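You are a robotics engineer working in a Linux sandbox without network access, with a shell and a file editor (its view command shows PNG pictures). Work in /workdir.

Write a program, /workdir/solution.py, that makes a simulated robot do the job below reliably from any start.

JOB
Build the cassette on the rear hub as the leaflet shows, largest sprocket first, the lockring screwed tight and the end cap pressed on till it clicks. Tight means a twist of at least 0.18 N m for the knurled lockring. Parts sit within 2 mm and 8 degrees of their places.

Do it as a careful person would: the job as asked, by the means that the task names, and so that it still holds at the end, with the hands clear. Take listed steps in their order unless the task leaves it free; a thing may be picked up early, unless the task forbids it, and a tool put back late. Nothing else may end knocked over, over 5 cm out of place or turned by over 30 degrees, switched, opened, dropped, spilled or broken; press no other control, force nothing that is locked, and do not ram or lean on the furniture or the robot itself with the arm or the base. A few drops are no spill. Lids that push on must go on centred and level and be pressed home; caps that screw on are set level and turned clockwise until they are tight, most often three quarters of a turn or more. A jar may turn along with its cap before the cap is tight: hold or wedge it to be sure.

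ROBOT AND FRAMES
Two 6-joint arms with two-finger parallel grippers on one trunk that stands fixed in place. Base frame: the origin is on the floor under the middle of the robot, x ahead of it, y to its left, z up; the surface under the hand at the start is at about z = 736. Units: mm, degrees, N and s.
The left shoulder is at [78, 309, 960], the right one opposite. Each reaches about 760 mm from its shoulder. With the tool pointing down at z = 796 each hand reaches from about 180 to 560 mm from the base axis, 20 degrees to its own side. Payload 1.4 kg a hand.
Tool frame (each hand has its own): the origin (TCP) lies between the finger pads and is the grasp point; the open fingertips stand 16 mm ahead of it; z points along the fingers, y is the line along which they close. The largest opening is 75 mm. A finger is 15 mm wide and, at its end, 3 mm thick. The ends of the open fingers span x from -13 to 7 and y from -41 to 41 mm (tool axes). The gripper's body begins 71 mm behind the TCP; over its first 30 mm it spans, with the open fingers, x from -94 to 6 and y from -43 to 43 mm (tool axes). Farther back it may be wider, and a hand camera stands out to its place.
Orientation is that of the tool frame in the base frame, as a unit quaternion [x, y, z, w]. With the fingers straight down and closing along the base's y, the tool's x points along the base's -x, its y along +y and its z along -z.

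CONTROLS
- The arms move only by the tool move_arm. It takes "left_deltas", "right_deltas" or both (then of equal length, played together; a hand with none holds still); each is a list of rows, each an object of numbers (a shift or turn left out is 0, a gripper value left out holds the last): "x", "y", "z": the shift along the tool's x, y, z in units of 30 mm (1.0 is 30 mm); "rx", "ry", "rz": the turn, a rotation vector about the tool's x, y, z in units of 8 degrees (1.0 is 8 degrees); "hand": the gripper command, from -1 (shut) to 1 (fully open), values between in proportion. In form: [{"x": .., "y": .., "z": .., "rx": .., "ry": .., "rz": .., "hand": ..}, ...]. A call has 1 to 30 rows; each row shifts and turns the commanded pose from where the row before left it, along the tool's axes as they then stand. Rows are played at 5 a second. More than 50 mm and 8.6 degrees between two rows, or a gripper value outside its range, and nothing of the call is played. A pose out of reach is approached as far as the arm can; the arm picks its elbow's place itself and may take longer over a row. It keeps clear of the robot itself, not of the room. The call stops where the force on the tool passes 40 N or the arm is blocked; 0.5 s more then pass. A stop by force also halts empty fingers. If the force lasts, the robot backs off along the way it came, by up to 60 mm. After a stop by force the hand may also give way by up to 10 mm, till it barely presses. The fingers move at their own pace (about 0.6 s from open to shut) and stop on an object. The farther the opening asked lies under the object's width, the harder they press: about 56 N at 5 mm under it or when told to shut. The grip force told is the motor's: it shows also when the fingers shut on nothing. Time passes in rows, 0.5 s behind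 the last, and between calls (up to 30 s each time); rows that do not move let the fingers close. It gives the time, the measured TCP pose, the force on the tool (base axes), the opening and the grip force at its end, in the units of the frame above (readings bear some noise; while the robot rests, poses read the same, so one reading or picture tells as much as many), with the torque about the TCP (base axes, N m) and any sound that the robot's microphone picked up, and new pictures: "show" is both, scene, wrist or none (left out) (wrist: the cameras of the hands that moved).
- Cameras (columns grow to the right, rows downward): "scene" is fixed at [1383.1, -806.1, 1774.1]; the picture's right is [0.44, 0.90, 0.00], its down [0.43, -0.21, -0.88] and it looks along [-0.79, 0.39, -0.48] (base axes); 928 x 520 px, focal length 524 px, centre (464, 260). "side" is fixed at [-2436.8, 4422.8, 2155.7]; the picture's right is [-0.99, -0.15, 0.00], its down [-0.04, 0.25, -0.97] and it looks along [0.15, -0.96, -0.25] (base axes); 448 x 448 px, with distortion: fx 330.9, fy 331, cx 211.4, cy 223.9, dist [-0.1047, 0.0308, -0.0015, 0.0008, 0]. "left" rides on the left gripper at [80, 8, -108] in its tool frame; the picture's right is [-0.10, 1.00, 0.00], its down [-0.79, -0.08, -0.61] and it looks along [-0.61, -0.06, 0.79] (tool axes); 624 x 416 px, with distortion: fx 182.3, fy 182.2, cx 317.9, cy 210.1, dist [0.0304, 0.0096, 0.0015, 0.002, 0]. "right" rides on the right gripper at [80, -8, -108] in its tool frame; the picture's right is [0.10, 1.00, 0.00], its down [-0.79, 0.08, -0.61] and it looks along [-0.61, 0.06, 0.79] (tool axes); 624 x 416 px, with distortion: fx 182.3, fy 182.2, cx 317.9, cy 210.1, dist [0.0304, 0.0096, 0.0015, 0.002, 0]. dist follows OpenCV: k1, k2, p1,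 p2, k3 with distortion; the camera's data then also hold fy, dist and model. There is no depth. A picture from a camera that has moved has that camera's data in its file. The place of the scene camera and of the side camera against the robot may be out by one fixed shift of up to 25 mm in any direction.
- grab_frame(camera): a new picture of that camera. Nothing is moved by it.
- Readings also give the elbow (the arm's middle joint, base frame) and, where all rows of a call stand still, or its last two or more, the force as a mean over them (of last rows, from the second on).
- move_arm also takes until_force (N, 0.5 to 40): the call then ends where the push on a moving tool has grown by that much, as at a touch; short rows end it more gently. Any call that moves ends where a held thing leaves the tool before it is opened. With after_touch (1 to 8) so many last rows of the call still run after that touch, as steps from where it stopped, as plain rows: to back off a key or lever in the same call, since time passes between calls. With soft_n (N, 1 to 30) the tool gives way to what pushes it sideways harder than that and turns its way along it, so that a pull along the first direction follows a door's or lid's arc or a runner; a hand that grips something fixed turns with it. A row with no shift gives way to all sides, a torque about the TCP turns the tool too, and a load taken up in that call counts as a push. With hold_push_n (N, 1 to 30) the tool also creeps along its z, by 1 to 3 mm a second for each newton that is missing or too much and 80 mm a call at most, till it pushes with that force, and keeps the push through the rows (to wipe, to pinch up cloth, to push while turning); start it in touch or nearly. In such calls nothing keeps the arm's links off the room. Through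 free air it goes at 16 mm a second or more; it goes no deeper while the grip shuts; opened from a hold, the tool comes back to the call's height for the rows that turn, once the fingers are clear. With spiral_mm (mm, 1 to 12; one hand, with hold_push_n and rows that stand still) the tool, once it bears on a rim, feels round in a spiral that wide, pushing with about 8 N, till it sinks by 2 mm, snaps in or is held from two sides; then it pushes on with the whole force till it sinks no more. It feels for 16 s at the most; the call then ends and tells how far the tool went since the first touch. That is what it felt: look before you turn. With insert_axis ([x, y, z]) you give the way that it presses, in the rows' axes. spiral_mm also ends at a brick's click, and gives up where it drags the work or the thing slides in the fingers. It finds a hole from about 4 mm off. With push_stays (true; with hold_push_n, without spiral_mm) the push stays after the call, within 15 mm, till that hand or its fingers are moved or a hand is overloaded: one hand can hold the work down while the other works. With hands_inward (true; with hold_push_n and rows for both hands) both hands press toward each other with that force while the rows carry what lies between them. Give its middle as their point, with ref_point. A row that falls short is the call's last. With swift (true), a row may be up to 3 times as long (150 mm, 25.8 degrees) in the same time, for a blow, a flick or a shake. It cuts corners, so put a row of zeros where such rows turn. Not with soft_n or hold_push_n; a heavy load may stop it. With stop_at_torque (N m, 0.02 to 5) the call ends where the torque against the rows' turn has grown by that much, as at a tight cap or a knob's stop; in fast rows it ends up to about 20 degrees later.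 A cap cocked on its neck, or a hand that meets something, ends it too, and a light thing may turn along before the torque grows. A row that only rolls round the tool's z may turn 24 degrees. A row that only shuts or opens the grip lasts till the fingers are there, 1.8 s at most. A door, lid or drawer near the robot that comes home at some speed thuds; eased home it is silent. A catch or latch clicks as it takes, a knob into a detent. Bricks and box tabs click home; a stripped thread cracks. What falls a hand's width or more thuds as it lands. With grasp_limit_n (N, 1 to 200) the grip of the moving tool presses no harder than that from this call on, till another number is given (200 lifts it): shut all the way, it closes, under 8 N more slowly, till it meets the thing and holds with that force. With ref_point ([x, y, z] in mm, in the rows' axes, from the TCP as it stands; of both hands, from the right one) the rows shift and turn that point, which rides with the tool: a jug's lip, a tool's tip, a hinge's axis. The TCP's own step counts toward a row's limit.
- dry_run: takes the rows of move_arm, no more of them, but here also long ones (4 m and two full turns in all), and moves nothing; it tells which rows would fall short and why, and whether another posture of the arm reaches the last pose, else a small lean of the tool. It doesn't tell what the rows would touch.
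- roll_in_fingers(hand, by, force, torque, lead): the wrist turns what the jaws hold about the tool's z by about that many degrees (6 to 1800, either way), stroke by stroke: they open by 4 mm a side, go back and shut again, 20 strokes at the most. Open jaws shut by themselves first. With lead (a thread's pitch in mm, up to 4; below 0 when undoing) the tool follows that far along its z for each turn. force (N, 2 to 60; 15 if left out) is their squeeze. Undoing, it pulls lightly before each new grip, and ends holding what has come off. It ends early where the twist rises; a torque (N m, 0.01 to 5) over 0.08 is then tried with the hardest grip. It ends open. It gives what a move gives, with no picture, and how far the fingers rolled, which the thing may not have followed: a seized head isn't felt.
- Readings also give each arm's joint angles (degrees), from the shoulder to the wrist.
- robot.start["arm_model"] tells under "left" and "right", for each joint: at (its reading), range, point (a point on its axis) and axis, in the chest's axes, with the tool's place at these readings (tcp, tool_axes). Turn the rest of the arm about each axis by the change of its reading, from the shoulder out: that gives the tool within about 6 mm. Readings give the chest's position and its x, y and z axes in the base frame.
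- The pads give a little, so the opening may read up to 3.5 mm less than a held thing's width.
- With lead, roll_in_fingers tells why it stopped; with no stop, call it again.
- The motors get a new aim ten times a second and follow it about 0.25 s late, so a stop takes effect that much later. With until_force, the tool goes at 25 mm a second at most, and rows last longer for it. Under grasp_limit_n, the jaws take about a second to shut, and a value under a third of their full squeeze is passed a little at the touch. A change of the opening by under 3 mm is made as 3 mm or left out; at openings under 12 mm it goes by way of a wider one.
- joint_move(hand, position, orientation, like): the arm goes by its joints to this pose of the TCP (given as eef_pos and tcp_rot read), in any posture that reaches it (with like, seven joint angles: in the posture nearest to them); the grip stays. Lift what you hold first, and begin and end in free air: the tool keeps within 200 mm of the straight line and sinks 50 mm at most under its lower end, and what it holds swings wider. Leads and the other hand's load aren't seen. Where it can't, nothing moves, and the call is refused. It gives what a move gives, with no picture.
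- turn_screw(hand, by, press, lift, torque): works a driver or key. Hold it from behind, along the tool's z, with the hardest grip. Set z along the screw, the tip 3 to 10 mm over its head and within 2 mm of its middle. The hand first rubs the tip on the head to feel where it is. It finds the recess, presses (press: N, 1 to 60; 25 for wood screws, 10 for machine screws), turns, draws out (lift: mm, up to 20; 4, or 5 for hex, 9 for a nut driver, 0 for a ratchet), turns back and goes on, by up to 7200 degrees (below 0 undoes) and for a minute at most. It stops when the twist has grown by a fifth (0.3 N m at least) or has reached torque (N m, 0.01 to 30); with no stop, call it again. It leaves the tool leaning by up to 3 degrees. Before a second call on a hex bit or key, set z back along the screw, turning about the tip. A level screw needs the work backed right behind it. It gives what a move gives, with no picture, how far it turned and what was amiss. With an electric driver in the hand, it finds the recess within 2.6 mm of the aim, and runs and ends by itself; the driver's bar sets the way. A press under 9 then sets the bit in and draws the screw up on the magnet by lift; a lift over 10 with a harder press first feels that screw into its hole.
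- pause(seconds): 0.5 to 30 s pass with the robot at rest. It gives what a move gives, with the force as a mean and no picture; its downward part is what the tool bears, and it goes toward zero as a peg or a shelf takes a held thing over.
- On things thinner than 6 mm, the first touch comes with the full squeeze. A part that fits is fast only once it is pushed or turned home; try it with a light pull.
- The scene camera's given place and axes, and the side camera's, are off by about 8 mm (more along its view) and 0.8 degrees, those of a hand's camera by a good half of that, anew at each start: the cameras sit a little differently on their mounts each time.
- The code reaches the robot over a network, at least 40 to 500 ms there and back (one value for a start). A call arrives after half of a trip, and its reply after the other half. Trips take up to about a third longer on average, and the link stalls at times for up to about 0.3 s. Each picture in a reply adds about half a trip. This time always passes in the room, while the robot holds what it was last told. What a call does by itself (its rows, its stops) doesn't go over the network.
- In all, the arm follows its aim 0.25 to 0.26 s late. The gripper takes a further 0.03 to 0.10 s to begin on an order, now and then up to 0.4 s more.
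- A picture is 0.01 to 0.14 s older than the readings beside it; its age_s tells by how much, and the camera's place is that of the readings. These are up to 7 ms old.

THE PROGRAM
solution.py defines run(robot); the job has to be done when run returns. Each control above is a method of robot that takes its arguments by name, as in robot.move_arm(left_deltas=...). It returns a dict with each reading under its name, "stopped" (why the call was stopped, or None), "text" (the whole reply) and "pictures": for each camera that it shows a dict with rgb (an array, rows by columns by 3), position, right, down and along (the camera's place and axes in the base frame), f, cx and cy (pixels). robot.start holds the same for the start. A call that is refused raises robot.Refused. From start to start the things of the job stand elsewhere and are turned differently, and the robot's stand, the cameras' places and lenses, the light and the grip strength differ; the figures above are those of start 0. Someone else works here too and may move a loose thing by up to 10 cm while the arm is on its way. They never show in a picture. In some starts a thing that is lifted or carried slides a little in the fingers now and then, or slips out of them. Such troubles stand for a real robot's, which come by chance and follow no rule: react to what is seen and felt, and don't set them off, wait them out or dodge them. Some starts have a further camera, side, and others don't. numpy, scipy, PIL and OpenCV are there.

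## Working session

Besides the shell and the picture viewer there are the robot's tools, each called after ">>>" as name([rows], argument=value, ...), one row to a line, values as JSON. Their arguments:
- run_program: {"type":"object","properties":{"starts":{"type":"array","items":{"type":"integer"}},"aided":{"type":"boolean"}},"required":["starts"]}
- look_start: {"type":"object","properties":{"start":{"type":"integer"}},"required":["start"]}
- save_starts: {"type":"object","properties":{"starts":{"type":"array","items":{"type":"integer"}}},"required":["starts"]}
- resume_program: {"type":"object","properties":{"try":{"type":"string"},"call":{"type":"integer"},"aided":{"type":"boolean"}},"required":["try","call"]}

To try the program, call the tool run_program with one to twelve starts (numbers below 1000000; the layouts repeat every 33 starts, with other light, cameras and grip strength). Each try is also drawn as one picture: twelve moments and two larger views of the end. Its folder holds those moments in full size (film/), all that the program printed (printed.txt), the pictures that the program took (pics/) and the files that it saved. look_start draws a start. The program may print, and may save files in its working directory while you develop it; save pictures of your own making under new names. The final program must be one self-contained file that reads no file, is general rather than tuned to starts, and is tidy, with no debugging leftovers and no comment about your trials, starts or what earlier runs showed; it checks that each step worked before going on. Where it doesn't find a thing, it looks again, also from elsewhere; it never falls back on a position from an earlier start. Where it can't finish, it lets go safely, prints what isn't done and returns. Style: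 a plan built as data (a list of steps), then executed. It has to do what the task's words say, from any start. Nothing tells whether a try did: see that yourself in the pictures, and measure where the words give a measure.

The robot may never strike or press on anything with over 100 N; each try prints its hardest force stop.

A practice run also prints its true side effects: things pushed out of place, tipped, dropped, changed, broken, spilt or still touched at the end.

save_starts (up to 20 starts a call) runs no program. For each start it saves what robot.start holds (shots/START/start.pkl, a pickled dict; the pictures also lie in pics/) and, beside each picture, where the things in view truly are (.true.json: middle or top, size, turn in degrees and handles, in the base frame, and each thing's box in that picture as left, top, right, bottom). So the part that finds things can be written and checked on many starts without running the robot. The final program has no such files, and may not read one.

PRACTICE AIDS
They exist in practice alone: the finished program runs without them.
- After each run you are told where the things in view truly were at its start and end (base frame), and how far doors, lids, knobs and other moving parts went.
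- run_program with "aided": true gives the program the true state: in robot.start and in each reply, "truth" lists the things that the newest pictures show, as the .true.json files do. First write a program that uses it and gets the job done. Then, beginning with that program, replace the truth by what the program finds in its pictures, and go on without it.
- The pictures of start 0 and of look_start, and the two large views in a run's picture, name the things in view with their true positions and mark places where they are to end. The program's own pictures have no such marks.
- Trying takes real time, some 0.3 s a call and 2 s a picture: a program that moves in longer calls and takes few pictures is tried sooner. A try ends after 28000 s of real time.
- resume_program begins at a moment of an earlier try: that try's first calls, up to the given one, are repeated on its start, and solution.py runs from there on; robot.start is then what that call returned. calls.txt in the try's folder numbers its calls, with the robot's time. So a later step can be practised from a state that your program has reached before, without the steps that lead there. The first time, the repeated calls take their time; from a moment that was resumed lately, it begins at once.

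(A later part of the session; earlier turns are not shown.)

>>> run_program(starts=[5003,5006,5009,5012,5015,5018,5021,5024,5027,5030])

```text
start 5003: the program ran to its end; ended at 1019 s after 652 calls; force stops 0; side effects: none; picture: runs/047_start5003/film.png
truly, at the start (base frame, mm): thick spacer middle [468.0, -167.0, 763.0], turned -86.0 degrees; seventeen tooth sprocket middle [533.0, 324.0, 762.0], turned -55.0 degrees; thin spacer middle [367.0, -94.0, 762.0], turned -86.0 degrees; sixteen tooth sprocket middle [341.0, 310.0, 762.0], turned -78.0 degrees; thin spacer middle [373.0, -174.0, 762.0], turned -86.0 degrees; fifteen tooth sprocket middle [444.0, 228.0, 762.0], turned -101.0 degrees; thin spacer middle [379.0, -254.0, 762.0], turned -86.0 degrees; fourteen tooth sprocket middle [355.0, 131.0, 762.0], turned -124.0 degrees; thin spacer middle [474.0, -247.0, 762.0], turned -86.0 degrees; thirteen tooth sprocket middle [546.0, 145.0, 762.0], turned -147.0 degrees; thin spacer middle [568.0, -239.0, 762.0], turned -86.0 degrees; twelve tooth sprocket middle [437.0, 317.0, 762.0], turned -170.0 degrees; thin spacer middle [562.0, -160.0, 762.0], turned -86.0 degrees; eleven tooth sprocket middle [348.0, 220.0, 762.0], turned 167.0 degrees; knurled lockring middle [462.0, -87.0, 763.0], turned 4.0 degrees; axle end cap middle [556.0, -80.0, 764.0], turned 4.0 degrees
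truly, at the end (base frame, mm): seventeen tooth sprocket middle [463.0, 28.0, 862.0], turned -86.0 degrees; sixteen tooth sprocket middle [463.0, 28.0, 867.0], turned -86.0 degrees; thin spacer middle [463.0, 28.0, 889.0], turned -71.0 degrees; fifteen tooth sprocket middle [463.0, 28.0, 872.0], turned -146.0 degrees; fourteen tooth sprocket middle [463.0, 28.0, 876.0], turned -146.0 degrees; thin spacer middle [463.0, 28.0, 884.0], turned -51.0 degrees; thirteen tooth sprocket middle [463.0, 28.0, 881.0], turned -146.0 degrees; twelve tooth sprocket middle [463.0, 28.0, 886.0], turned 154.0 degrees; eleven tooth sprocket middle [462.0, 30.0, 893.0], turned 153.0 degrees; knurled lockring middle [463.0, 28.0, 895.0], turned 0.0 degrees; axle end cap middle [463.0, 28.0, 909.0], turned 19.0 degrees; freehub stand middle [463.0, 28.0, 830.0], turned -86.0 degrees; cassette kit board middle [453.0, 28.0, 761.0], turned -86.0 degrees; folded blue t-shirt middle [672.0, -425.0, 789.0], turned -86.0 degrees; folded blue t-shirt middle [673.0, -424.0, 768.0], turned -84.0 degrees; cassette leaflet middle [752.0, 176.0, 869.0], turned -85.0 degrees
The lockring took a twist of 0.37 N m.
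The cassette is built, the lockring is tight and the end cap has clicked on.

start 5006: the program ran to its end; ended at 745 s after 725 calls; force stops 0; side effects: none; picture: runs/047_start5006/film.png
truly, at the start (base frame, mm): thick spacer middle [413.0, -123.0, 761.0], turned -86.0 degrees; seventeen tooth sprocket middle [483.0, 368.0, 760.0], turned -55.0 degrees; thin spacer middle [313.0, -49.0, 761.0], turned -86.0 degrees; sixteen tooth sprocket middle [291.0, 355.0, 760.0], turned -78.0 degrees; thin spacer middle [318.0, -129.0, 761.0], turned -86.0 degrees; fifteen tooth sprocket middle [393.0, 272.0, 760.0], turned -101.0 degrees; thin spacer middle [323.0, -209.0, 761.0], turned -86.0 degrees; fourteen tooth sprocket middle [303.0, 175.0, 760.0], turned -124.0 degrees; thin spacer middle [418.0, -203.0, 761.0], turned -86.0 degrees; thirteen tooth sprocket middle [495.0, 188.0, 760.0], turned -147.0 degrees; thin spacer middle [513.0, -197.0, 761.0], turned -86.0 degrees; twelve tooth sprocket middle [387.0, 361.0, 760.0], turned -170.0 degrees; thin spacer middle [508.0, -117.0, 761.0], turned -86.0 degrees; eleven tooth sprocket middle [297.0, 265.0, 760.0], turned 167.0 degrees; knurled lockring middle [408.0, -43.0, 762.0], turned 4.0 degrees; axle end cap middle [502.0, -37.0, 762.0], turned 4.0 degrees
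truly, at the end (base frame, mm): seventeen tooth sprocket middle [410.0, 72.0, 860.0], turned -87.0 degrees; sixteen tooth sprocket middle [410.0, 72.0, 865.0], turned -147.0 degrees; thin spacer middle [410.0, 72.0, 888.0], turned -75.0 degrees; fifteen tooth sprocket middle [410.0, 72.0, 870.0], turned -146.0 degrees; fourteen tooth sprocket middle [410.0, 72.0, 875.0], turned -86.0 degrees; thin spacer middle [410.0, 72.0, 883.0], turned -54.0 degrees; thirteen tooth sprocket middle [410.0, 72.0, 880.0], turned -147.0 degrees; twelve tooth sprocket middle [410.0, 72.0, 885.0], turned 153.0 degrees; eleven tooth sprocket middle [410.0, 72.0, 890.0], turned 152.0 degrees; knurled lockring middle [410.0, 72.0, 893.0], turned -20.0 degrees; axle end cap middle [410.0, 72.0, 908.0], turned 17.0 degrees; freehub stand middle [410.0, 72.0, 828.0], turned -86.0 degrees; cassette kit board middle [400.0, 71.0, 759.0], turned -86.0 degrees; folded blue t-shirt middle [614.0, -383.0, 787.0], turned -86.0 degrees; folded blue t-shirt middle [616.0, -382.0, 766.0], turned -85.0 degrees; blue t-shirt middle [559.0, 581.0, 767.0], its own corners (two of the hem, then the upper outer ends) [[482.0, 569.0, 737.0], [554.0, 584.0, 737.0], [617.0, 484.0, 736.0], [501.0, 653.0, 736.0]], the middle of its top edge [646.0, 563.0, 740.0], 20% lying open
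The lockring took a twist of 0.44 N m.
The cassette is built, the lockring is tight and the end cap has clicked on.

start 5009: the program ran to its end; ended at 1075 s after 713 calls; force stops 0; side effects: none; picture: runs/047_start5009/film.png
truly, at the start (base frame, mm): thick spacer middle [400.0, -112.0, 764.0], turned -85.0 degrees; seventeen tooth sprocket middle [462.0, 379.0, 763.0], turned -54.0 degrees; thin spacer middle [299.0, -40.0, 763.0], turned -85.0 degrees; sixteen tooth sprocket middle [271.0, 364.0, 763.0], turned -77.0 degrees; thin spacer middle [305.0, -120.0, 763.0], turned -85.0 degrees; fifteen tooth sprocket middle [374.0, 282.0, 763.0], turned -100.0 degrees; thin spacer middle [312.0, -200.0, 763.0], turned -85.0 degrees; fourteen tooth sprocket middle [286.0, 184.0, 763.0], turned -123.0 degrees; thin spacer middle [406.0, -192.0, 763.0], turned -85.0 degrees; thirteen tooth sprocket middle [477.0, 200.0, 763.0], turned -146.0 degrees; thin spacer middle [501.0, -185.0, 763.0], turned -85.0 degrees; twelve tooth sprocket middle [367.0, 371.0, 763.0], turned -169.0 degrees; thin spacer middle [495.0, -105.0, 763.0], turned -85.0 degrees; eleven tooth sprocket middle [278.0, 274.0, 763.0], turned 168.0 degrees; knurled lockring middle [393.0, -33.0, 764.0], turned 5.0 degrees; axle end cap middle [488.0, -25.0, 765.0], turned 5.0 degrees
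truly, at the end (base frame, mm): thick spacer middle [394.0, 82.0, 860.0], turned -62.0 degrees; seventeen tooth sprocket middle [394.0, 83.0, 863.0], turned -85.0 degrees; sixteen tooth sprocket middle [394.0, 83.0, 868.0], turned -146.0 degrees; thin spacer middle [394.0, 82.0, 890.0], turned -73.0 degrees; fifteen tooth sprocket middle [394.0, 83.0, 873.0], turned -145.0 degrees; fourteen tooth sprocket middle [394.0, 83.0, 878.0], turned -86.0 degrees; thin spacer middle [394.0, 83.0, 885.0], turned -52.0 degrees; thirteen tooth sprocket middle [394.0, 83.0, 883.0], turned -146.0 degrees; thin spacer middle [394.0, 83.0, 876.0], turned -51.0 degrees; twelve tooth sprocket middle [394.0, 83.0, 888.0], turned 153.0 degrees; thin spacer middle [394.0, 82.0, 881.0], turned -62.0 degrees; eleven tooth sprocket middle [394.0, 83.0, 893.0], turned 92.0 degrees; knurled lockring middle [394.0, 83.0, 895.0], turned -19.0 degrees; axle end cap middle [394.0, 83.0, 910.0], turned 18.0 degrees; freehub stand middle [394.0, 83.0, 831.0], turned -85.0 degrees; cassette kit board middle [384.0, 82.0, 762.0], turned -85.0 degrees
The lockring took a twist of 0.41 N m.
The cassette is built, the lockring is tight and the end cap has clicked on.

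start 5012: the program ran to its end; ended at 992 s after 864 calls; force stops 0; side effects: none; picture: runs/047_start5012/film.png
truly, at the start (base frame, mm): thick spacer middle [454.0, -127.0, 762.0], turned -93.0 degrees; seventeen tooth sprocket middle [583.0, 351.0, 761.0], turned -62.0 degrees; thin spacer middle [364.0, -42.0, 761.0], turned -93.0 degrees; sixteen tooth sprocket middle [391.0, 362.0, 761.0], turned -85.0 degrees; thin spacer middle [359.0, -122.0, 761.0], turned -93.0 degrees; fifteen tooth sprocket middle [482.0, 267.0, 761.0], turned -108.0 degrees; thin spacer middle [355.0, -202.0, 761.0], turned -93.0 degrees; fourteen tooth sprocket middle [381.0, 182.0, 761.0], turned -131.0 degrees; thin spacer middle [450.0, -207.0, 761.0], turned -93.0 degrees; thirteen tooth sprocket middle [573.0, 172.0, 761.0], turned -154.0 degrees; thin spacer middle [545.0, -212.0, 761.0], turned -93.0 degrees; twelve tooth sprocket middle [487.0, 357.0, 761.0], turned -177.0 degrees; thin spacer middle [549.0, -133.0, 761.0], turned -93.0 degrees; eleven tooth sprocket middle [386.0, 272.0, 761.0], turned 160.0 degrees; knurled lockring middle [459.0, -47.0, 762.0], turned -3.0 degrees; axle end cap middle [554.0, -53.0, 762.0], turned -3.0 degrees
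truly, at the end (base frame, mm): seventeen tooth sprocket middle [475.0, 67.0, 861.0], turned -93.0 degrees; sixteen tooth sprocket middle [475.0, 67.0, 866.0], turned -153.0 degrees; thin spacer middle [475.0, 67.0, 888.0], turned -80.0 degrees; fifteen tooth sprocket middle [475.0, 67.0, 871.0], turned -153.0 degrees; fourteen tooth sprocket middle [475.0, 67.0, 876.0], turned -153.0 degrees; thin spacer middle [475.0, 67.0, 883.0], turned -70.0 degrees; thirteen tooth sprocket middle [475.0, 67.0, 881.0], turned -154.0 degrees; twelve tooth sprocket middle [475.0, 67.0, 886.0], turned 145.0 degrees; thin spacer middle [475.0, 67.0, 878.0], turned -70.0 degrees; eleven tooth sprocket middle [475.0, 67.0, 891.0], turned 145.0 degrees; knurled lockring middle [475.0, 67.0, 893.0], turned -29.0 degrees; axle end cap middle [475.0, 67.0, 908.0], turned 10.0 degrees; freehub stand middle [475.0, 67.0, 829.0], turned -93.0 degrees; cassette kit board middle [465.0, 67.0, 759.0], turned -93.0 degrees; folded blue t-shirt middle [623.0, -410.0, 788.0], turned -93.0 degrees; folded blue t-shirt middle [624.0, -409.0, 766.0], turned -92.0 degrees
thin spacer 1, attempt 1: the thin spacer 1 has swung in the fingers
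The lockring took a twist of 0.42 N m.
The cassette is built, the lockring is tight and the end cap has clicked on.

start 5015: the program ran to its end; ended at 1034 s after 962 calls; force stops 0; side effects: none; picture: runs/047_start5015/film.png
truly, at the start (base frame, mm): thick spacer middle [466.0, -218.0, 761.0], turned -90.0 degrees; seventeen tooth sprocket middle [568.0, 267.0, 760.0], turned -59.0 degrees; thin spacer middle [371.0, -138.0, 760.0], turned -90.0 degrees; sixteen tooth sprocket middle [376.0, 267.0, 760.0], turned -82.0 degrees; thin spacer middle [371.0, -218.0, 760.0], turned -90.0 degrees; fifteen tooth sprocket middle [472.0, 177.0, 760.0], turned -105.0 degrees; thin spacer middle [371.0, -298.0, 760.0], turned -90.0 degrees; fourteen tooth sprocket middle [376.0, 87.0, 760.0], turned -128.0 degrees; thin spacer middle [466.0, -298.0, 760.0], turned -90.0 degrees; thirteen tooth sprocket middle [568.0, 87.0, 760.0], turned -151.0 degrees; thin spacer middle [561.0, -298.0, 760.0], turned -90.0 degrees; twelve tooth sprocket middle [472.0, 267.0, 760.0], turned -174.0 degrees; thin spacer middle [561.0, -218.0, 760.0], turned -90.0 degrees; eleven tooth sprocket middle [376.0, 177.0, 760.0], turned 163.0 degrees; knurled lockring middle [466.0, -138.0, 761.0], turned 0.0 degrees; axle end cap middle [561.0, -138.0, 762.0], turned 0.0 degrees
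truly, at the end (base frame, mm): seventeen tooth sprocket middle [477.0, -23.0, 860.0], turned -90.0 degrees; sixteen tooth sprocket middle [477.0, -23.0, 865.0], turned -90.0 degrees; thin spacer middle [476.0, -23.0, 887.0], turned -75.0 degrees; fifteen tooth sprocket middle [477.0, -23.0, 870.0], turned -150.0 degrees; fourteen tooth sprocket middle [476.0, -23.0, 875.0], turned -150.0 degrees; thin spacer middle [476.0, -23.0, 883.0], turned -55.0 degrees; thirteen tooth sprocket middle [476.0, -23.0, 880.0], turned -151.0 degrees; twelve tooth sprocket middle [476.0, -23.0, 885.0], turned 149.0 degrees; thin spacer middle [477.0, -23.0, 878.0], turned -64.0 degrees; eleven tooth sprocket middle [476.0, -23.0, 890.0], turned 148.0 degrees; knurled lockring middle [476.0, -23.0, 892.0], turned -25.0 degrees; axle end cap middle [476.0, -23.0, 907.0], turned 17.0 degrees; freehub stand middle [476.0, -23.0, 828.0], turned -90.0 degrees; cassette kit board middle [466.0, -23.0, 759.0], turned -90.0 degrees; folded blue t-shirt middle [650.0, -491.0, 787.0], turned -90.0 degrees; folded blue t-shirt middle [651.0, -490.0, 766.0], turned -89.0 degrees
sprocket 17, attempt 1: the sprocket 17 slipped out of the fingers
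The lockring took a twist of 0.43 N m.
The cassette is built, the lockring is tight and the end cap has clicked on.

start 5018: the program ran to its end; ended at 817 s after 694 calls; force stops 0; side effects: none; picture: runs/047_start5018/film.png
truly, at the start (base frame, mm): thick spacer middle [450.0, -101.0, 766.0], turned -83.0 degrees; seventeen tooth sprocket middle [494.0, 393.0, 765.0], turned -52.0 degrees; thin spacer middle [346.0, -33.0, 765.0], turned -83.0 degrees; sixteen tooth sprocket middle [304.0, 370.0, 765.0], turned -75.0 degrees; thin spacer middle [355.0, -112.0, 765.0], turned -83.0 degrees; fifteen tooth sprocket middle [410.0, 292.0, 765.0], turned -98.0 degrees; thin spacer middle [365.0, -192.0, 765.0], turned -83.0 degrees; fourteen tooth sprocket middle [325.0, 191.0, 765.0], turned -121.0 degrees; thin spacer middle [459.0, -180.0, 765.0], turned -83.0 degrees; thirteen tooth sprocket middle [515.0, 214.0, 765.0], turned -144.0 degrees; thin spacer middle [553.0, -169.0, 765.0], turned -83.0 degrees; twelve tooth sprocket middle [399.0, 381.0, 765.0], turned -167.0 degrees; thin spacer middle [544.0, -90.0, 765.0], turned -83.0 degrees; eleven tooth sprocket middle [314.0, 281.0, 765.0], turned 170.0 degrees; knurled lockring middle [440.0, -22.0, 766.0], turned 7.0 degrees; axle end cap middle [535.0, -10.0, 766.0], turned 7.0 degrees
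truly, at the end (base frame, mm): seventeen tooth sprocket middle [437.0, 93.0, 865.0], turned -83.0 degrees; sixteen tooth sprocket middle [437.0, 94.0, 870.0], turned -143.0 degrees; thin spacer middle [437.0, 94.0, 892.0], turned -75.0 degrees; fifteen tooth sprocket middle [437.0, 94.0, 875.0], turned -143.0 degrees; fourteen tooth sprocket middle [437.0, 94.0, 880.0], turned -144.0 degrees; thin spacer middle [437.0, 94.0, 887.0], turned -54.0 degrees; thirteen tooth sprocket middle [437.0, 94.0, 885.0], turned -144.0 degrees; twelve tooth sprocket middle [437.0, 94.0, 890.0], turned 155.0 degrees; thin spacer middle [437.0, 94.0, 882.0], turned -64.0 degrees; eleven tooth sprocket middle [437.0, 94.0, 895.0], turned 155.0 degrees; knurled lockring middle [437.0, 94.0, 897.0], turned -16.0 degrees; axle end cap middle [437.0, 94.0, 912.0], turned 16.0 degrees; freehub stand middle [437.0, 94.0, 833.0], turned -83.0 degrees; cassette kit board middle [427.0, 93.0, 763.0], turned -83.0 degrees; folded blue t-shirt middle [664.0, -350.0, 792.0], turned -83.0 degrees; folded blue t-shirt middle [665.0, -349.0, 770.0], turned -82.0 degrees
The lockring took a twist of 0.39 N m.
The cassette is built, the lockring is tight and the end cap has clicked on.

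start 5021: the program ran to its end; ended at 1003 s after 770 calls; force stops 0; side effects: none; picture: runs/047_start5021/film.png
truly, at the start (base frame, mm): thick spacer middle [405.0, -111.0, 756.0], turned -86.0 degrees; seventeen tooth sprocket middle [474.0, 379.0, 755.0], turned -55.0 degrees; thin spacer middle [305.0, -38.0, 756.0], turned -86.0 degrees; sixteen tooth sprocket middle [283.0, 366.0, 755.0], turned -78.0 degrees; thin spacer middle [310.0, -118.0, 756.0], turned -86.0 degrees; fifteen tooth sprocket middle [385.0, 283.0, 755.0], turned -101.0 degrees; thin spacer middle [316.0, -198.0, 756.0], turned -86.0 degrees; fourteen tooth sprocket middle [295.0, 187.0, 755.0], turned -124.0 degrees; thin spacer middle [411.0, -191.0, 756.0], turned -86.0 degrees; thirteen tooth sprocket middle [486.0, 200.0, 755.0], turned -147.0 degrees; thin spacer middle [505.0, -185.0, 756.0], turned -86.0 degrees; twelve tooth sprocket middle [378.0, 373.0, 755.0], turned -170.0 degrees; thin spacer middle [500.0, -105.0, 756.0], turned -86.0 degrees; eleven tooth sprocket middle [289.0, 277.0, 755.0], turned 167.0 degrees; knurled lockring middle [400.0, -32.0, 757.0], turned 4.0 degrees; axle end cap middle [495.0, -25.0, 757.0], turned 4.0 degrees
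truly, at the end (base frame, mm): thick spacer middle [402.0, 83.0, 852.0], turned -62.0 degrees; seventeen tooth sprocket middle [402.0, 83.0, 855.0], turned -86.0 degrees; thin spacer middle [402.0, 84.0, 858.0], turned -82.0 degrees; sixteen tooth sprocket middle [402.0, 84.0, 860.0], turned -146.0 degrees; thin spacer middle [402.0, 83.0, 883.0], turned -73.0 degrees; fifteen tooth sprocket middle [402.0, 84.0, 865.0], turned -146.0 degrees; thin spacer middle [402.0, 84.0, 863.0], turned -71.0 degrees; fourteen tooth sprocket middle [402.0, 84.0, 870.0], turned -86.0 degrees; thin spacer middle [402.0, 83.0, 878.0], turned -52.0 degrees; thirteen tooth sprocket middle [402.0, 84.0, 875.0], turned -147.0 degrees; thin spacer middle [402.0, 84.0, 868.0], turned -52.0 degrees; twelve tooth sprocket middle [402.0, 84.0, 880.0], turned 153.0 degrees; thin spacer middle [402.0, 84.0, 873.0], turned -62.0 degrees; eleven tooth sprocket middle [402.0, 84.0, 885.0], turned 152.0 degrees; knurled lockring middle [402.0, 84.0, 888.0], turned -18.0 degrees; axle end cap middle [402.0, 84.0, 903.0], turned 17.0 degrees
The lockring took a twist of 0.38 N m.
The cassette is built, the lockring is tight and the end cap has clicked on.

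start 5024: the program ran to its end; ended at 1040 s after 706 calls; force stops 0; side effects: none; picture: runs/047_start5024/film.png
truly, at the start (base frame, mm): thick spacer middle [491.0, -177.0, 770.0], turned -92.0 degrees; seventeen tooth sprocket middle [611.0, 304.0, 769.0], turned -61.0 degrees; thin spacer middle [399.0, -93.0, 770.0], turned -92.0 degrees; sixteen tooth sprocket middle [419.0, 311.0, 769.0], turned -84.0 degrees; thin spacer middle [396.0, -173.0, 770.0], turned -92.0 degrees; fifteen tooth sprocket middle [512.0, 218.0, 769.0], turned -107.0 degrees; thin spacer middle [393.0, -253.0, 770.0], turned -92.0 degrees; fourteen tooth sprocket middle [412.0, 132.0, 769.0], turned -130.0 degrees; thin spacer middle [488.0, -257.0, 770.0], turned -92.0 degrees; thirteen tooth sprocket middle [604.0, 124.0, 769.0], turned -153.0 degrees; thin spacer middle [582.0, -260.0, 770.0], turned -92.0 degrees; twelve tooth sprocket middle [515.0, 308.0, 769.0], turned -176.0 degrees; thin spacer middle [585.0, -180.0, 770.0], turned -92.0 degrees; eleven tooth sprocket middle [416.0, 222.0, 769.0], turned 161.0 degrees; knurled lockring middle [494.0, -97.0, 771.0], turned -2.0 degrees; axle end cap middle [589.0, -100.0, 771.0], turned -2.0 degrees
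truly, at the end (base frame, mm): seventeen tooth sprocket middle [508.0, 18.0, 869.0], turned -92.0 degrees; sixteen tooth sprocket middle [508.0, 18.0, 874.0], turned -92.0 degrees; thin spacer middle [508.0, 18.0, 897.0], turned -78.0 degrees; fifteen tooth sprocket middle [508.0, 18.0, 879.0], turned -153.0 degrees; fourteen tooth sprocket middle [508.0, 18.0, 884.0], turned -152.0 degrees; thin spacer middle [508.0, 18.0, 892.0], turned -66.0 degrees; thirteen tooth sprocket middle [508.0, 18.0, 889.0], turned -153.0 degrees; twelve tooth sprocket middle [508.0, 18.0, 894.0], turned 146.0 degrees; thin spacer middle [508.0, 18.0, 887.0], turned -76.0 degrees; eleven tooth sprocket middle [508.0, 18.0, 899.0], turned 146.0 degrees; knurled lockring middle [508.0, 18.0, 902.0], turned -27.0 degrees; axle end cap middle [508.0, 18.0, 917.0], turned 14.0 degrees; freehub stand middle [508.0, 18.0, 837.0], turned -92.0 degrees; cassette kit board middle [498.0, 18.0, 768.0], turned -92.0 degrees; folded blue t-shirt middle [664.0, -456.0, 796.0], turned -92.0 degrees; folded blue t-shirt middle [665.0, -455.0, 775.0], turned -91.0 degrees
The lockring took a twist of 0.42 N m.
The cassette is built, the lockring is tight and the end cap has clicked on.

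start 5027: the program ran to its end; ended at 851 s after 754 calls; force stops 0; side effects: none; picture: runs/047_start5027/film.png
truly, at the start (base frame, mm): thick spacer middle [455.0, -140.0, 772.0], turned -93.0 degrees; seventeen tooth sprocket middle [579.0, 340.0, 771.0], turned -62.0 degrees; thin spacer middle [364.0, -56.0, 771.0], turned -93.0 degrees; sixteen tooth sprocket middle [387.0, 348.0, 771.0], turned -85.0 degrees; thin spacer middle [360.0, -136.0, 771.0], turned -93.0 degrees; fifteen tooth sprocket middle [479.0, 254.0, 771.0], turned -108.0 degrees; thin spacer middle [357.0, -216.0, 771.0], turned -93.0 degrees; fourteen tooth sprocket middle [379.0, 168.0, 771.0], turned -131.0 degrees; thin spacer middle [452.0, -220.0, 771.0], turned -93.0 degrees; thirteen tooth sprocket middle [571.0, 160.0, 771.0], turned -154.0 degrees; thin spacer middle [546.0, -224.0, 771.0], turned -93.0 degrees; twelve tooth sprocket middle [483.0, 344.0, 771.0], turned -177.0 degrees; thin spacer middle [550.0, -145.0, 771.0], turned -93.0 degrees; eleven tooth sprocket middle [383.0, 258.0, 771.0], turned 160.0 degrees; knurled lockring middle [459.0, -60.0, 772.0], turned -3.0 degrees; axle end cap middle [554.0, -65.0, 773.0], turned -3.0 degrees
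truly, at the end (base frame, mm): seventeen tooth sprocket middle [474.0, 54.0, 871.0], turned -93.0 degrees; sixteen tooth sprocket middle [474.0, 54.0, 876.0], turned -152.0 degrees; thin spacer middle [474.0, 54.0, 898.0], turned -81.0 degrees; fifteen tooth sprocket middle [474.0, 54.0, 881.0], turned -153.0 degrees; fourteen tooth sprocket middle [474.0, 54.0, 886.0], turned -153.0 degrees; thin spacer middle [474.0, 54.0, 894.0], turned -60.0 degrees; thirteen tooth sprocket middle [474.0, 54.0, 891.0], turned -153.0 degrees; twelve tooth sprocket middle [474.0, 54.0, 896.0], turned 146.0 degrees; eleven tooth sprocket middle [474.0, 54.0, 901.0], turned 145.0 degrees; knurled lockring middle [474.0, 54.0, 903.0], turned -25.0 degrees; axle end cap middle [474.0, 54.0, 918.0], turned 8.0 degrees; freehub stand middle [474.0, 54.0, 839.0], turned -93.0 degrees; cassette kit board middle [464.0, 54.0, 770.0], turned -93.0 degrees; blue t-shirt middle [679.0, 543.0, 777.0], its own corners (two of the hem, then the upper outer ends) [[601.0, 540.0, 747.0], [673.0, 547.0, 747.0], [725.0, 440.0, 747.0], [628.0, 621.0, 747.0]], the middle of its top edge [762.0, 515.0, 751.0], 20% lying open; folded blue t-shirt middle [627.0, -421.0, 798.0], turned -92.0 degrees; folded blue t-shirt middle [628.0, -420.0, 777.0], turned -91.0 degrees
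The lockring took a twist of 0.36 N m.
The cassette is built, the lockring is tight and the end cap has clicked on.

start 5030: the program ran to its end; ended at 906 s after 777 calls; force stops 0; side effects: none; picture: runs/047_start5030/film.png
truly, at the start (base frame, mm): thick spacer middle [452.0, -121.0, 772.0], turned -95.0 degrees; seventeen tooth sprocket middle [600.0, 352.0, 770.0], turned -64.0 degrees; thin spacer middle [365.0, -32.0, 771.0], turned -95.0 degrees; sixteen tooth sprocket middle [409.0, 370.0, 770.0], turned -87.0 degrees; thin spacer middle [358.0, -112.0, 771.0], turned -95.0 degrees; fifteen tooth sprocket middle [496.0, 271.0, 770.0], turned -110.0 degrees; thin spacer middle [350.0, -192.0, 771.0], turned -95.0 degrees; fourteen tooth sprocket middle [392.0, 191.0, 770.0], turned -133.0 degrees; thin spacer middle [445.0, -201.0, 771.0], turned -95.0 degrees; thirteen tooth sprocket middle [583.0, 173.0, 770.0], turned -156.0 degrees; thin spacer middle [539.0, -210.0, 771.0], turned -95.0 degrees; twelve tooth sprocket middle [505.0, 361.0, 770.0], turned -179.0 degrees; thin spacer middle [547.0, -130.0, 771.0], turned -95.0 degrees; eleven tooth sprocket middle [400.0, 281.0, 770.0], turned 158.0 degrees; knurled lockring middle [460.0, -42.0, 772.0], turned -5.0 degrees; axle end cap middle [555.0, -51.0, 772.0], turned -5.0 degrees
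truly, at the end (base frame, mm): seventeen tooth sprocket middle [481.0, 72.0, 871.0], turned -96.0 degrees; sixteen tooth sprocket middle [481.0, 72.0, 876.0], turned -156.0 degrees; thin spacer middle [481.0, 72.0, 898.0], turned -88.0 degrees; fifteen tooth sprocket middle [481.0, 72.0, 881.0], turned -156.0 degrees; fourteen tooth sprocket middle [481.0, 72.0, 886.0], turned -156.0 degrees; thin spacer middle [481.0, 72.0, 893.0], turned -68.0 degrees; thirteen tooth sprocket middle [481.0, 72.0, 890.0], turned -156.0 degrees; twelve tooth sprocket middle [481.0, 72.0, 895.0], turned 144.0 degrees; eleven tooth sprocket middle [481.0, 72.0, 900.0], turned 142.0 degrees; knurled lockring middle [481.0, 72.0, 903.0], turned -31.0 degrees; axle end cap middle [481.0, 72.0, 918.0], turned 10.0 degrees; freehub stand middle [481.0, 72.0, 839.0], turned -96.0 degrees; cassette kit board middle [471.0, 73.0, 769.0], turned -95.0 degrees; folded blue t-shirt middle [610.0, -410.0, 797.0], turned -95.0 degrees; folded blue t-shirt middle [611.0, -409.0, 776.0], turned -94.0 degrees; folded blue t-shirt middle [614.0, -417.0, 755.0], turned -97.0 degrees
The lockring took a twist of 0.39 N m.
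The cassette is built, the lockring is tight and the end cap has clicked on.
```

View /workdir/runs/047_start5003/film.png

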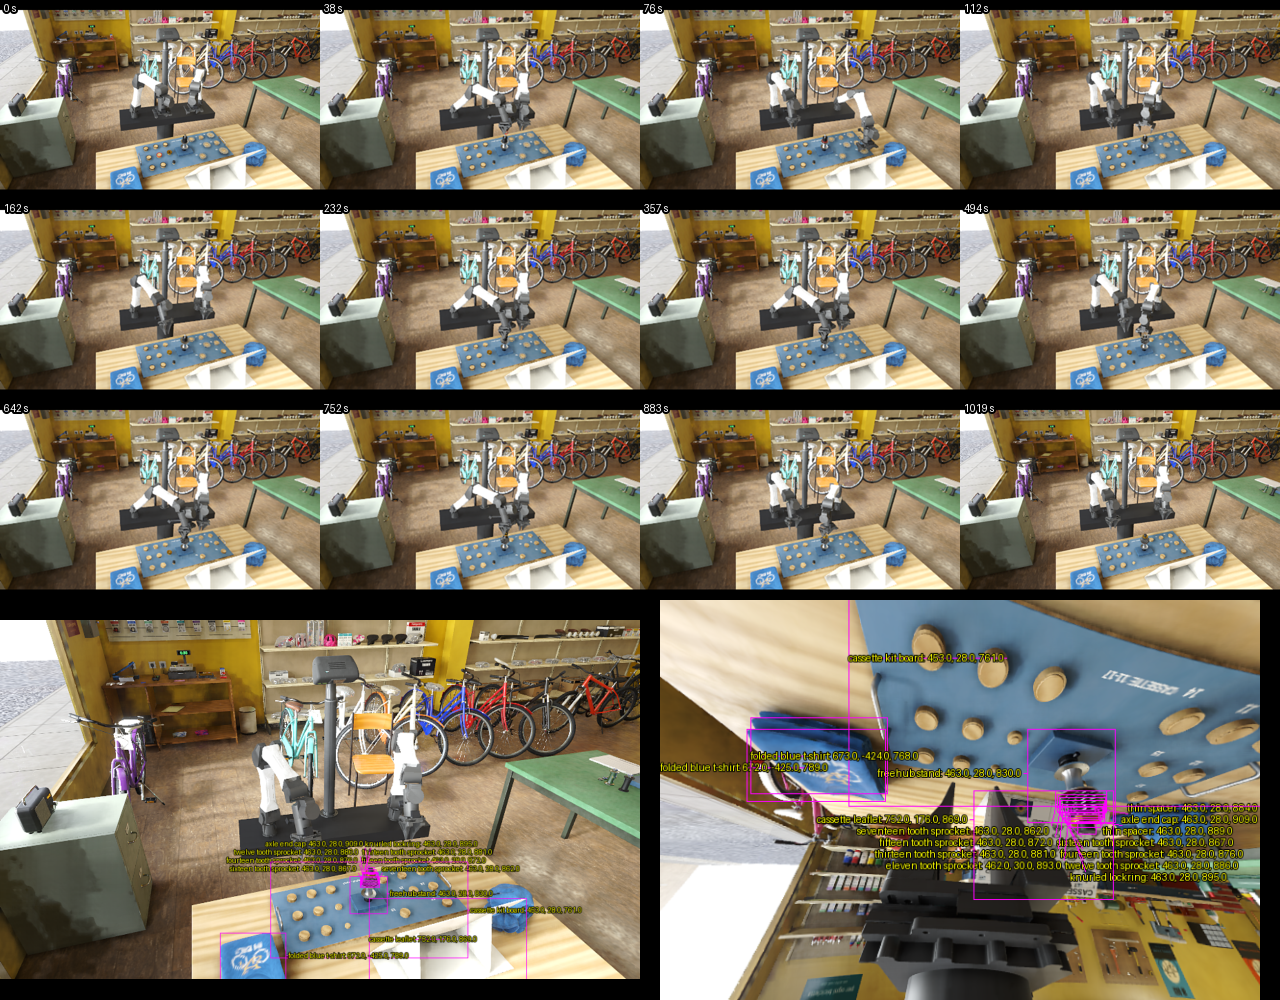

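```bash
cd /workdir && ls runs/047_start5003 && ls runs/047_start5003/film && ls runs/047_start5003/pics | tail -60 && cat runs/047_start5003/printed.txt && tail -n 190 runs/047_start5003/calls.txt | cut -c1-200
```

```text
calls.txt
film
film.png
pics
printed.txt
solution.py
00_0s.png
01_38s.png
02_76s.png
03_112s.png
04_162s.png
05_232s.png
06_357s.png
07_494s.png
08_642s.png
09_752s.png
10_883s.png
11_1019s.png
595_right.json
595_right.png
604_left.json
604_left.png
605_right.json
605_right.png
611_left.json
611_left.png
612_right.json
612_right.png
620_left.json
620_left.png
621_right.json
621_right.png
627_left.json
627_left.png
628_right.json
628_right.png
634_left.json
634_left.png
635_right.json
635_right.png
658_left.json
658_left.png
659_right.json
659_right.png
660_left.json
660_left.png
661_right.json
661_right.png
665_right.json
665_right.png
667_right.json
667_right.png
674_right.json
674_right.png
677_right.json
677_right.png
678_left.json
678_left.png
685_right.json
685_right.png
686_left.json
686_left.png
690_right.json
690_right.png
691_left.json
691_left.png
693_right.json
693_right.png
694_left.json
694_left.png
696_right.json
696_right.png
697_left.json
697_left.png
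706_left.json
706_left.png
707_right.json
707_right.png
The lockring took a twist of 0.37 N m.
The cassette is built, the lockring is tight and the end cap has clicked on.
463 702.4 s move_arm
464 703.7 s move_arm
465 704.9 s move_arm
466 706.1 s move_arm
467 706.6 s grab_frame
468 707.5 s grab_frame
469 709.6 s move_arm
470 710.1 s grab_frame
471 711.0 s grab_frame
472 712.9 s move_arm
473 714.8 s move_arm
474 715.3 s grab_frame
475 716.2 s grab_frame
476 718.9 s move_arm
477 721.5 s move_arm
478 724.3 s move_arm
479 724.8 s grab_frame
480 727.2 s move_arm
481 727.7 s grab_frame
482 729.3 s move_arm
483 730.5 s move_arm
484 731.8 s move_arm
485 733.5 s move_arm
486 734.8 s move_arm
487 736.1 s move_arm
488 737.3 s move_arm
489 738.8 s move_arm
490 739.3 s grab_frame
491 741.3 s move_arm
492 745.3 s move_arm
493 745.9 s grab_frame
494 746.9 s grab_frame
495 749.1 s move_arm
496 750.3 s move_arm
497 751.6 s move_arm
498 752.8 s move_arm
499 754.0 s move_arm
500 754.5 s grab_frame
501 755.4 s grab_frame
502 757.1 s move_arm
503 757.6 s grab_frame
504 758.6 s grab_frame
505 761.3 s move_arm
506 761.9 s grab_frame
507 762.8 s grab_frame
508 765.1 s move_arm
509 766.6 s move_arm
510 768.4 s move_arm
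511 771.4 s move_arm
512 773.7 s move_arm
513 776.5 s move_arm
514 777.0 s grab_frame
515 779.2 s move_arm
516 781.8 s move_arm
517 782.4 s grab_frame
518 783.3 s grab_frame
519 785.3 s move_arm
520 786.6 s move_arm
521 788.1 s move_arm
522 793.0 s move_arm
523 794.4 s move_arm
524 798.5 s move_arm
525 799.0 s grab_frame
526 799.9 s grab_frame
527 801.8 s move_arm
528 803.1 s move_arm
529 804.4 s move_arm
530 806.4 s move_arm
531 811.2 s move_arm
532 812.7 s move_arm
533 816.9 s move_arm
534 817.5 s grab_frame
535 818.4 s grab_frame
536 820.4 s move_arm
537 821.8 s move_arm
538 826.8 s move_arm
539 828.3 s move_arm
540 832.3 s move_arm
541 832.9 s grab_frame
542 833.8 s grab_frame
543 836.0 s move_arm
544 837.2 s move_arm
545 838.5 s move_arm
546 840.0 s move_arm
547 844.9 s move_arm
548 846.3 s move_arm
549 850.4 s move_arm
550 850.9 s grab_frame
551 851.8 s grab_frame
552 854.0 s move_arm
553 855.5 s move_arm
554 860.4 s move_arm
555 861.6 s move_arm
556 865.8 s move_arm
557 866.4 s grab_frame
558 867.4 s grab_frame
559 869.4 s move_arm
560 870.8 s move_arm
561 872.3 s move_arm
562 877.2 s move_arm
563 878.6 s move_arm
564 882.7 s move_arm
565 883.2 s grab_frame
566 884.1 s grab_frame
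567 886.2 s move_arm
568 887.7 s move_arm
569 892.5 s move_arm
570 894.0 s move_arm
571 898.2 s move_arm
572 898.7 s grab_frame
573 899.6 s grab_frame
574 901.6 s move_arm
575 903.0 s move_arm
576 907.9 s move_arm
577 909.4 s move_arm
578 913.4 s move_arm
579 914.0 s grab_frame
580 914.8 s grab_frame
581 917.0 s move_arm
582 918.2 s move_arm
583 919.5 s move_arm
584 920.8 s move_arm
585 922.2 s move_arm
586 924.8 s move_arm
587 926.1 s move_arm
588 927.3 s move_arm
589 928.5 s move_arm
590 929.8 s move_arm
591 931.1 s move_arm
592 932.3 s move_arm
593 933.5 s move_arm
594 934.7 s move_arm
595 936.0 s move_arm
596 937.2 s move_arm
597 938.4 s move_arm
598 940.1 s move_arm
599 941.5 s move_arm
600 944.4 s move_arm
601 946.1 s move_arm
602 946.6 s grab_frame
603 947.6 s grab_frame
604 948.6 s grab_frame
605 949.5 s grab_frame
606 951.7 s move_arm
607 954.0 s move_arm
608 957.1 s move_arm
609 957.6 s grab_frame
610 960.0 s move_arm
611 960.5 s grab_frame
612 962.1 s move_arm
613 963.3 s move_arm
614 964.5 s move_arm
615 966.3 s move_arm
616 967.6 s move_arm
617 969.0 s move_arm
618 969.6 s grab_frame
619 971.6 s move_arm
620 975.8 s move_arm
621 976.4 s grab_frame
622 977.3 s grab_frame
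623 979.7 s move_arm
624 980.9 s move_arm
625 982.1 s move_arm
626 983.4 s move_arm
627 984.6 s move_arm
628 985.2 s grab_frame
629 986.1 s grab_frame
630 987.8 s move_arm
631 989.0 s move_arm
632 990.3 s move_arm
633 990.8 s grab_frame
634 991.8 s grab_frame
635 993.4 s move_arm
636 993.9 s grab_frame
637 994.8 s grab_frame
638 997.4 s move_arm
639 998.0 s grab_frame
640 998.8 s grab_frame
641 1000.4 s move_arm
642 1002.0 s move_arm
643 1003.5 s move_arm
644 1005.0 s move_arm
645 1006.5 s move_arm
646 1008.1 s move_arm
647 1010.0 s move_arm
648 1011.7 s move_arm
649 1012.2 s grab_frame
650 1013.1 s grab_frame
651 1016.3 s move_arm
652 1018.6 s move_arm
```

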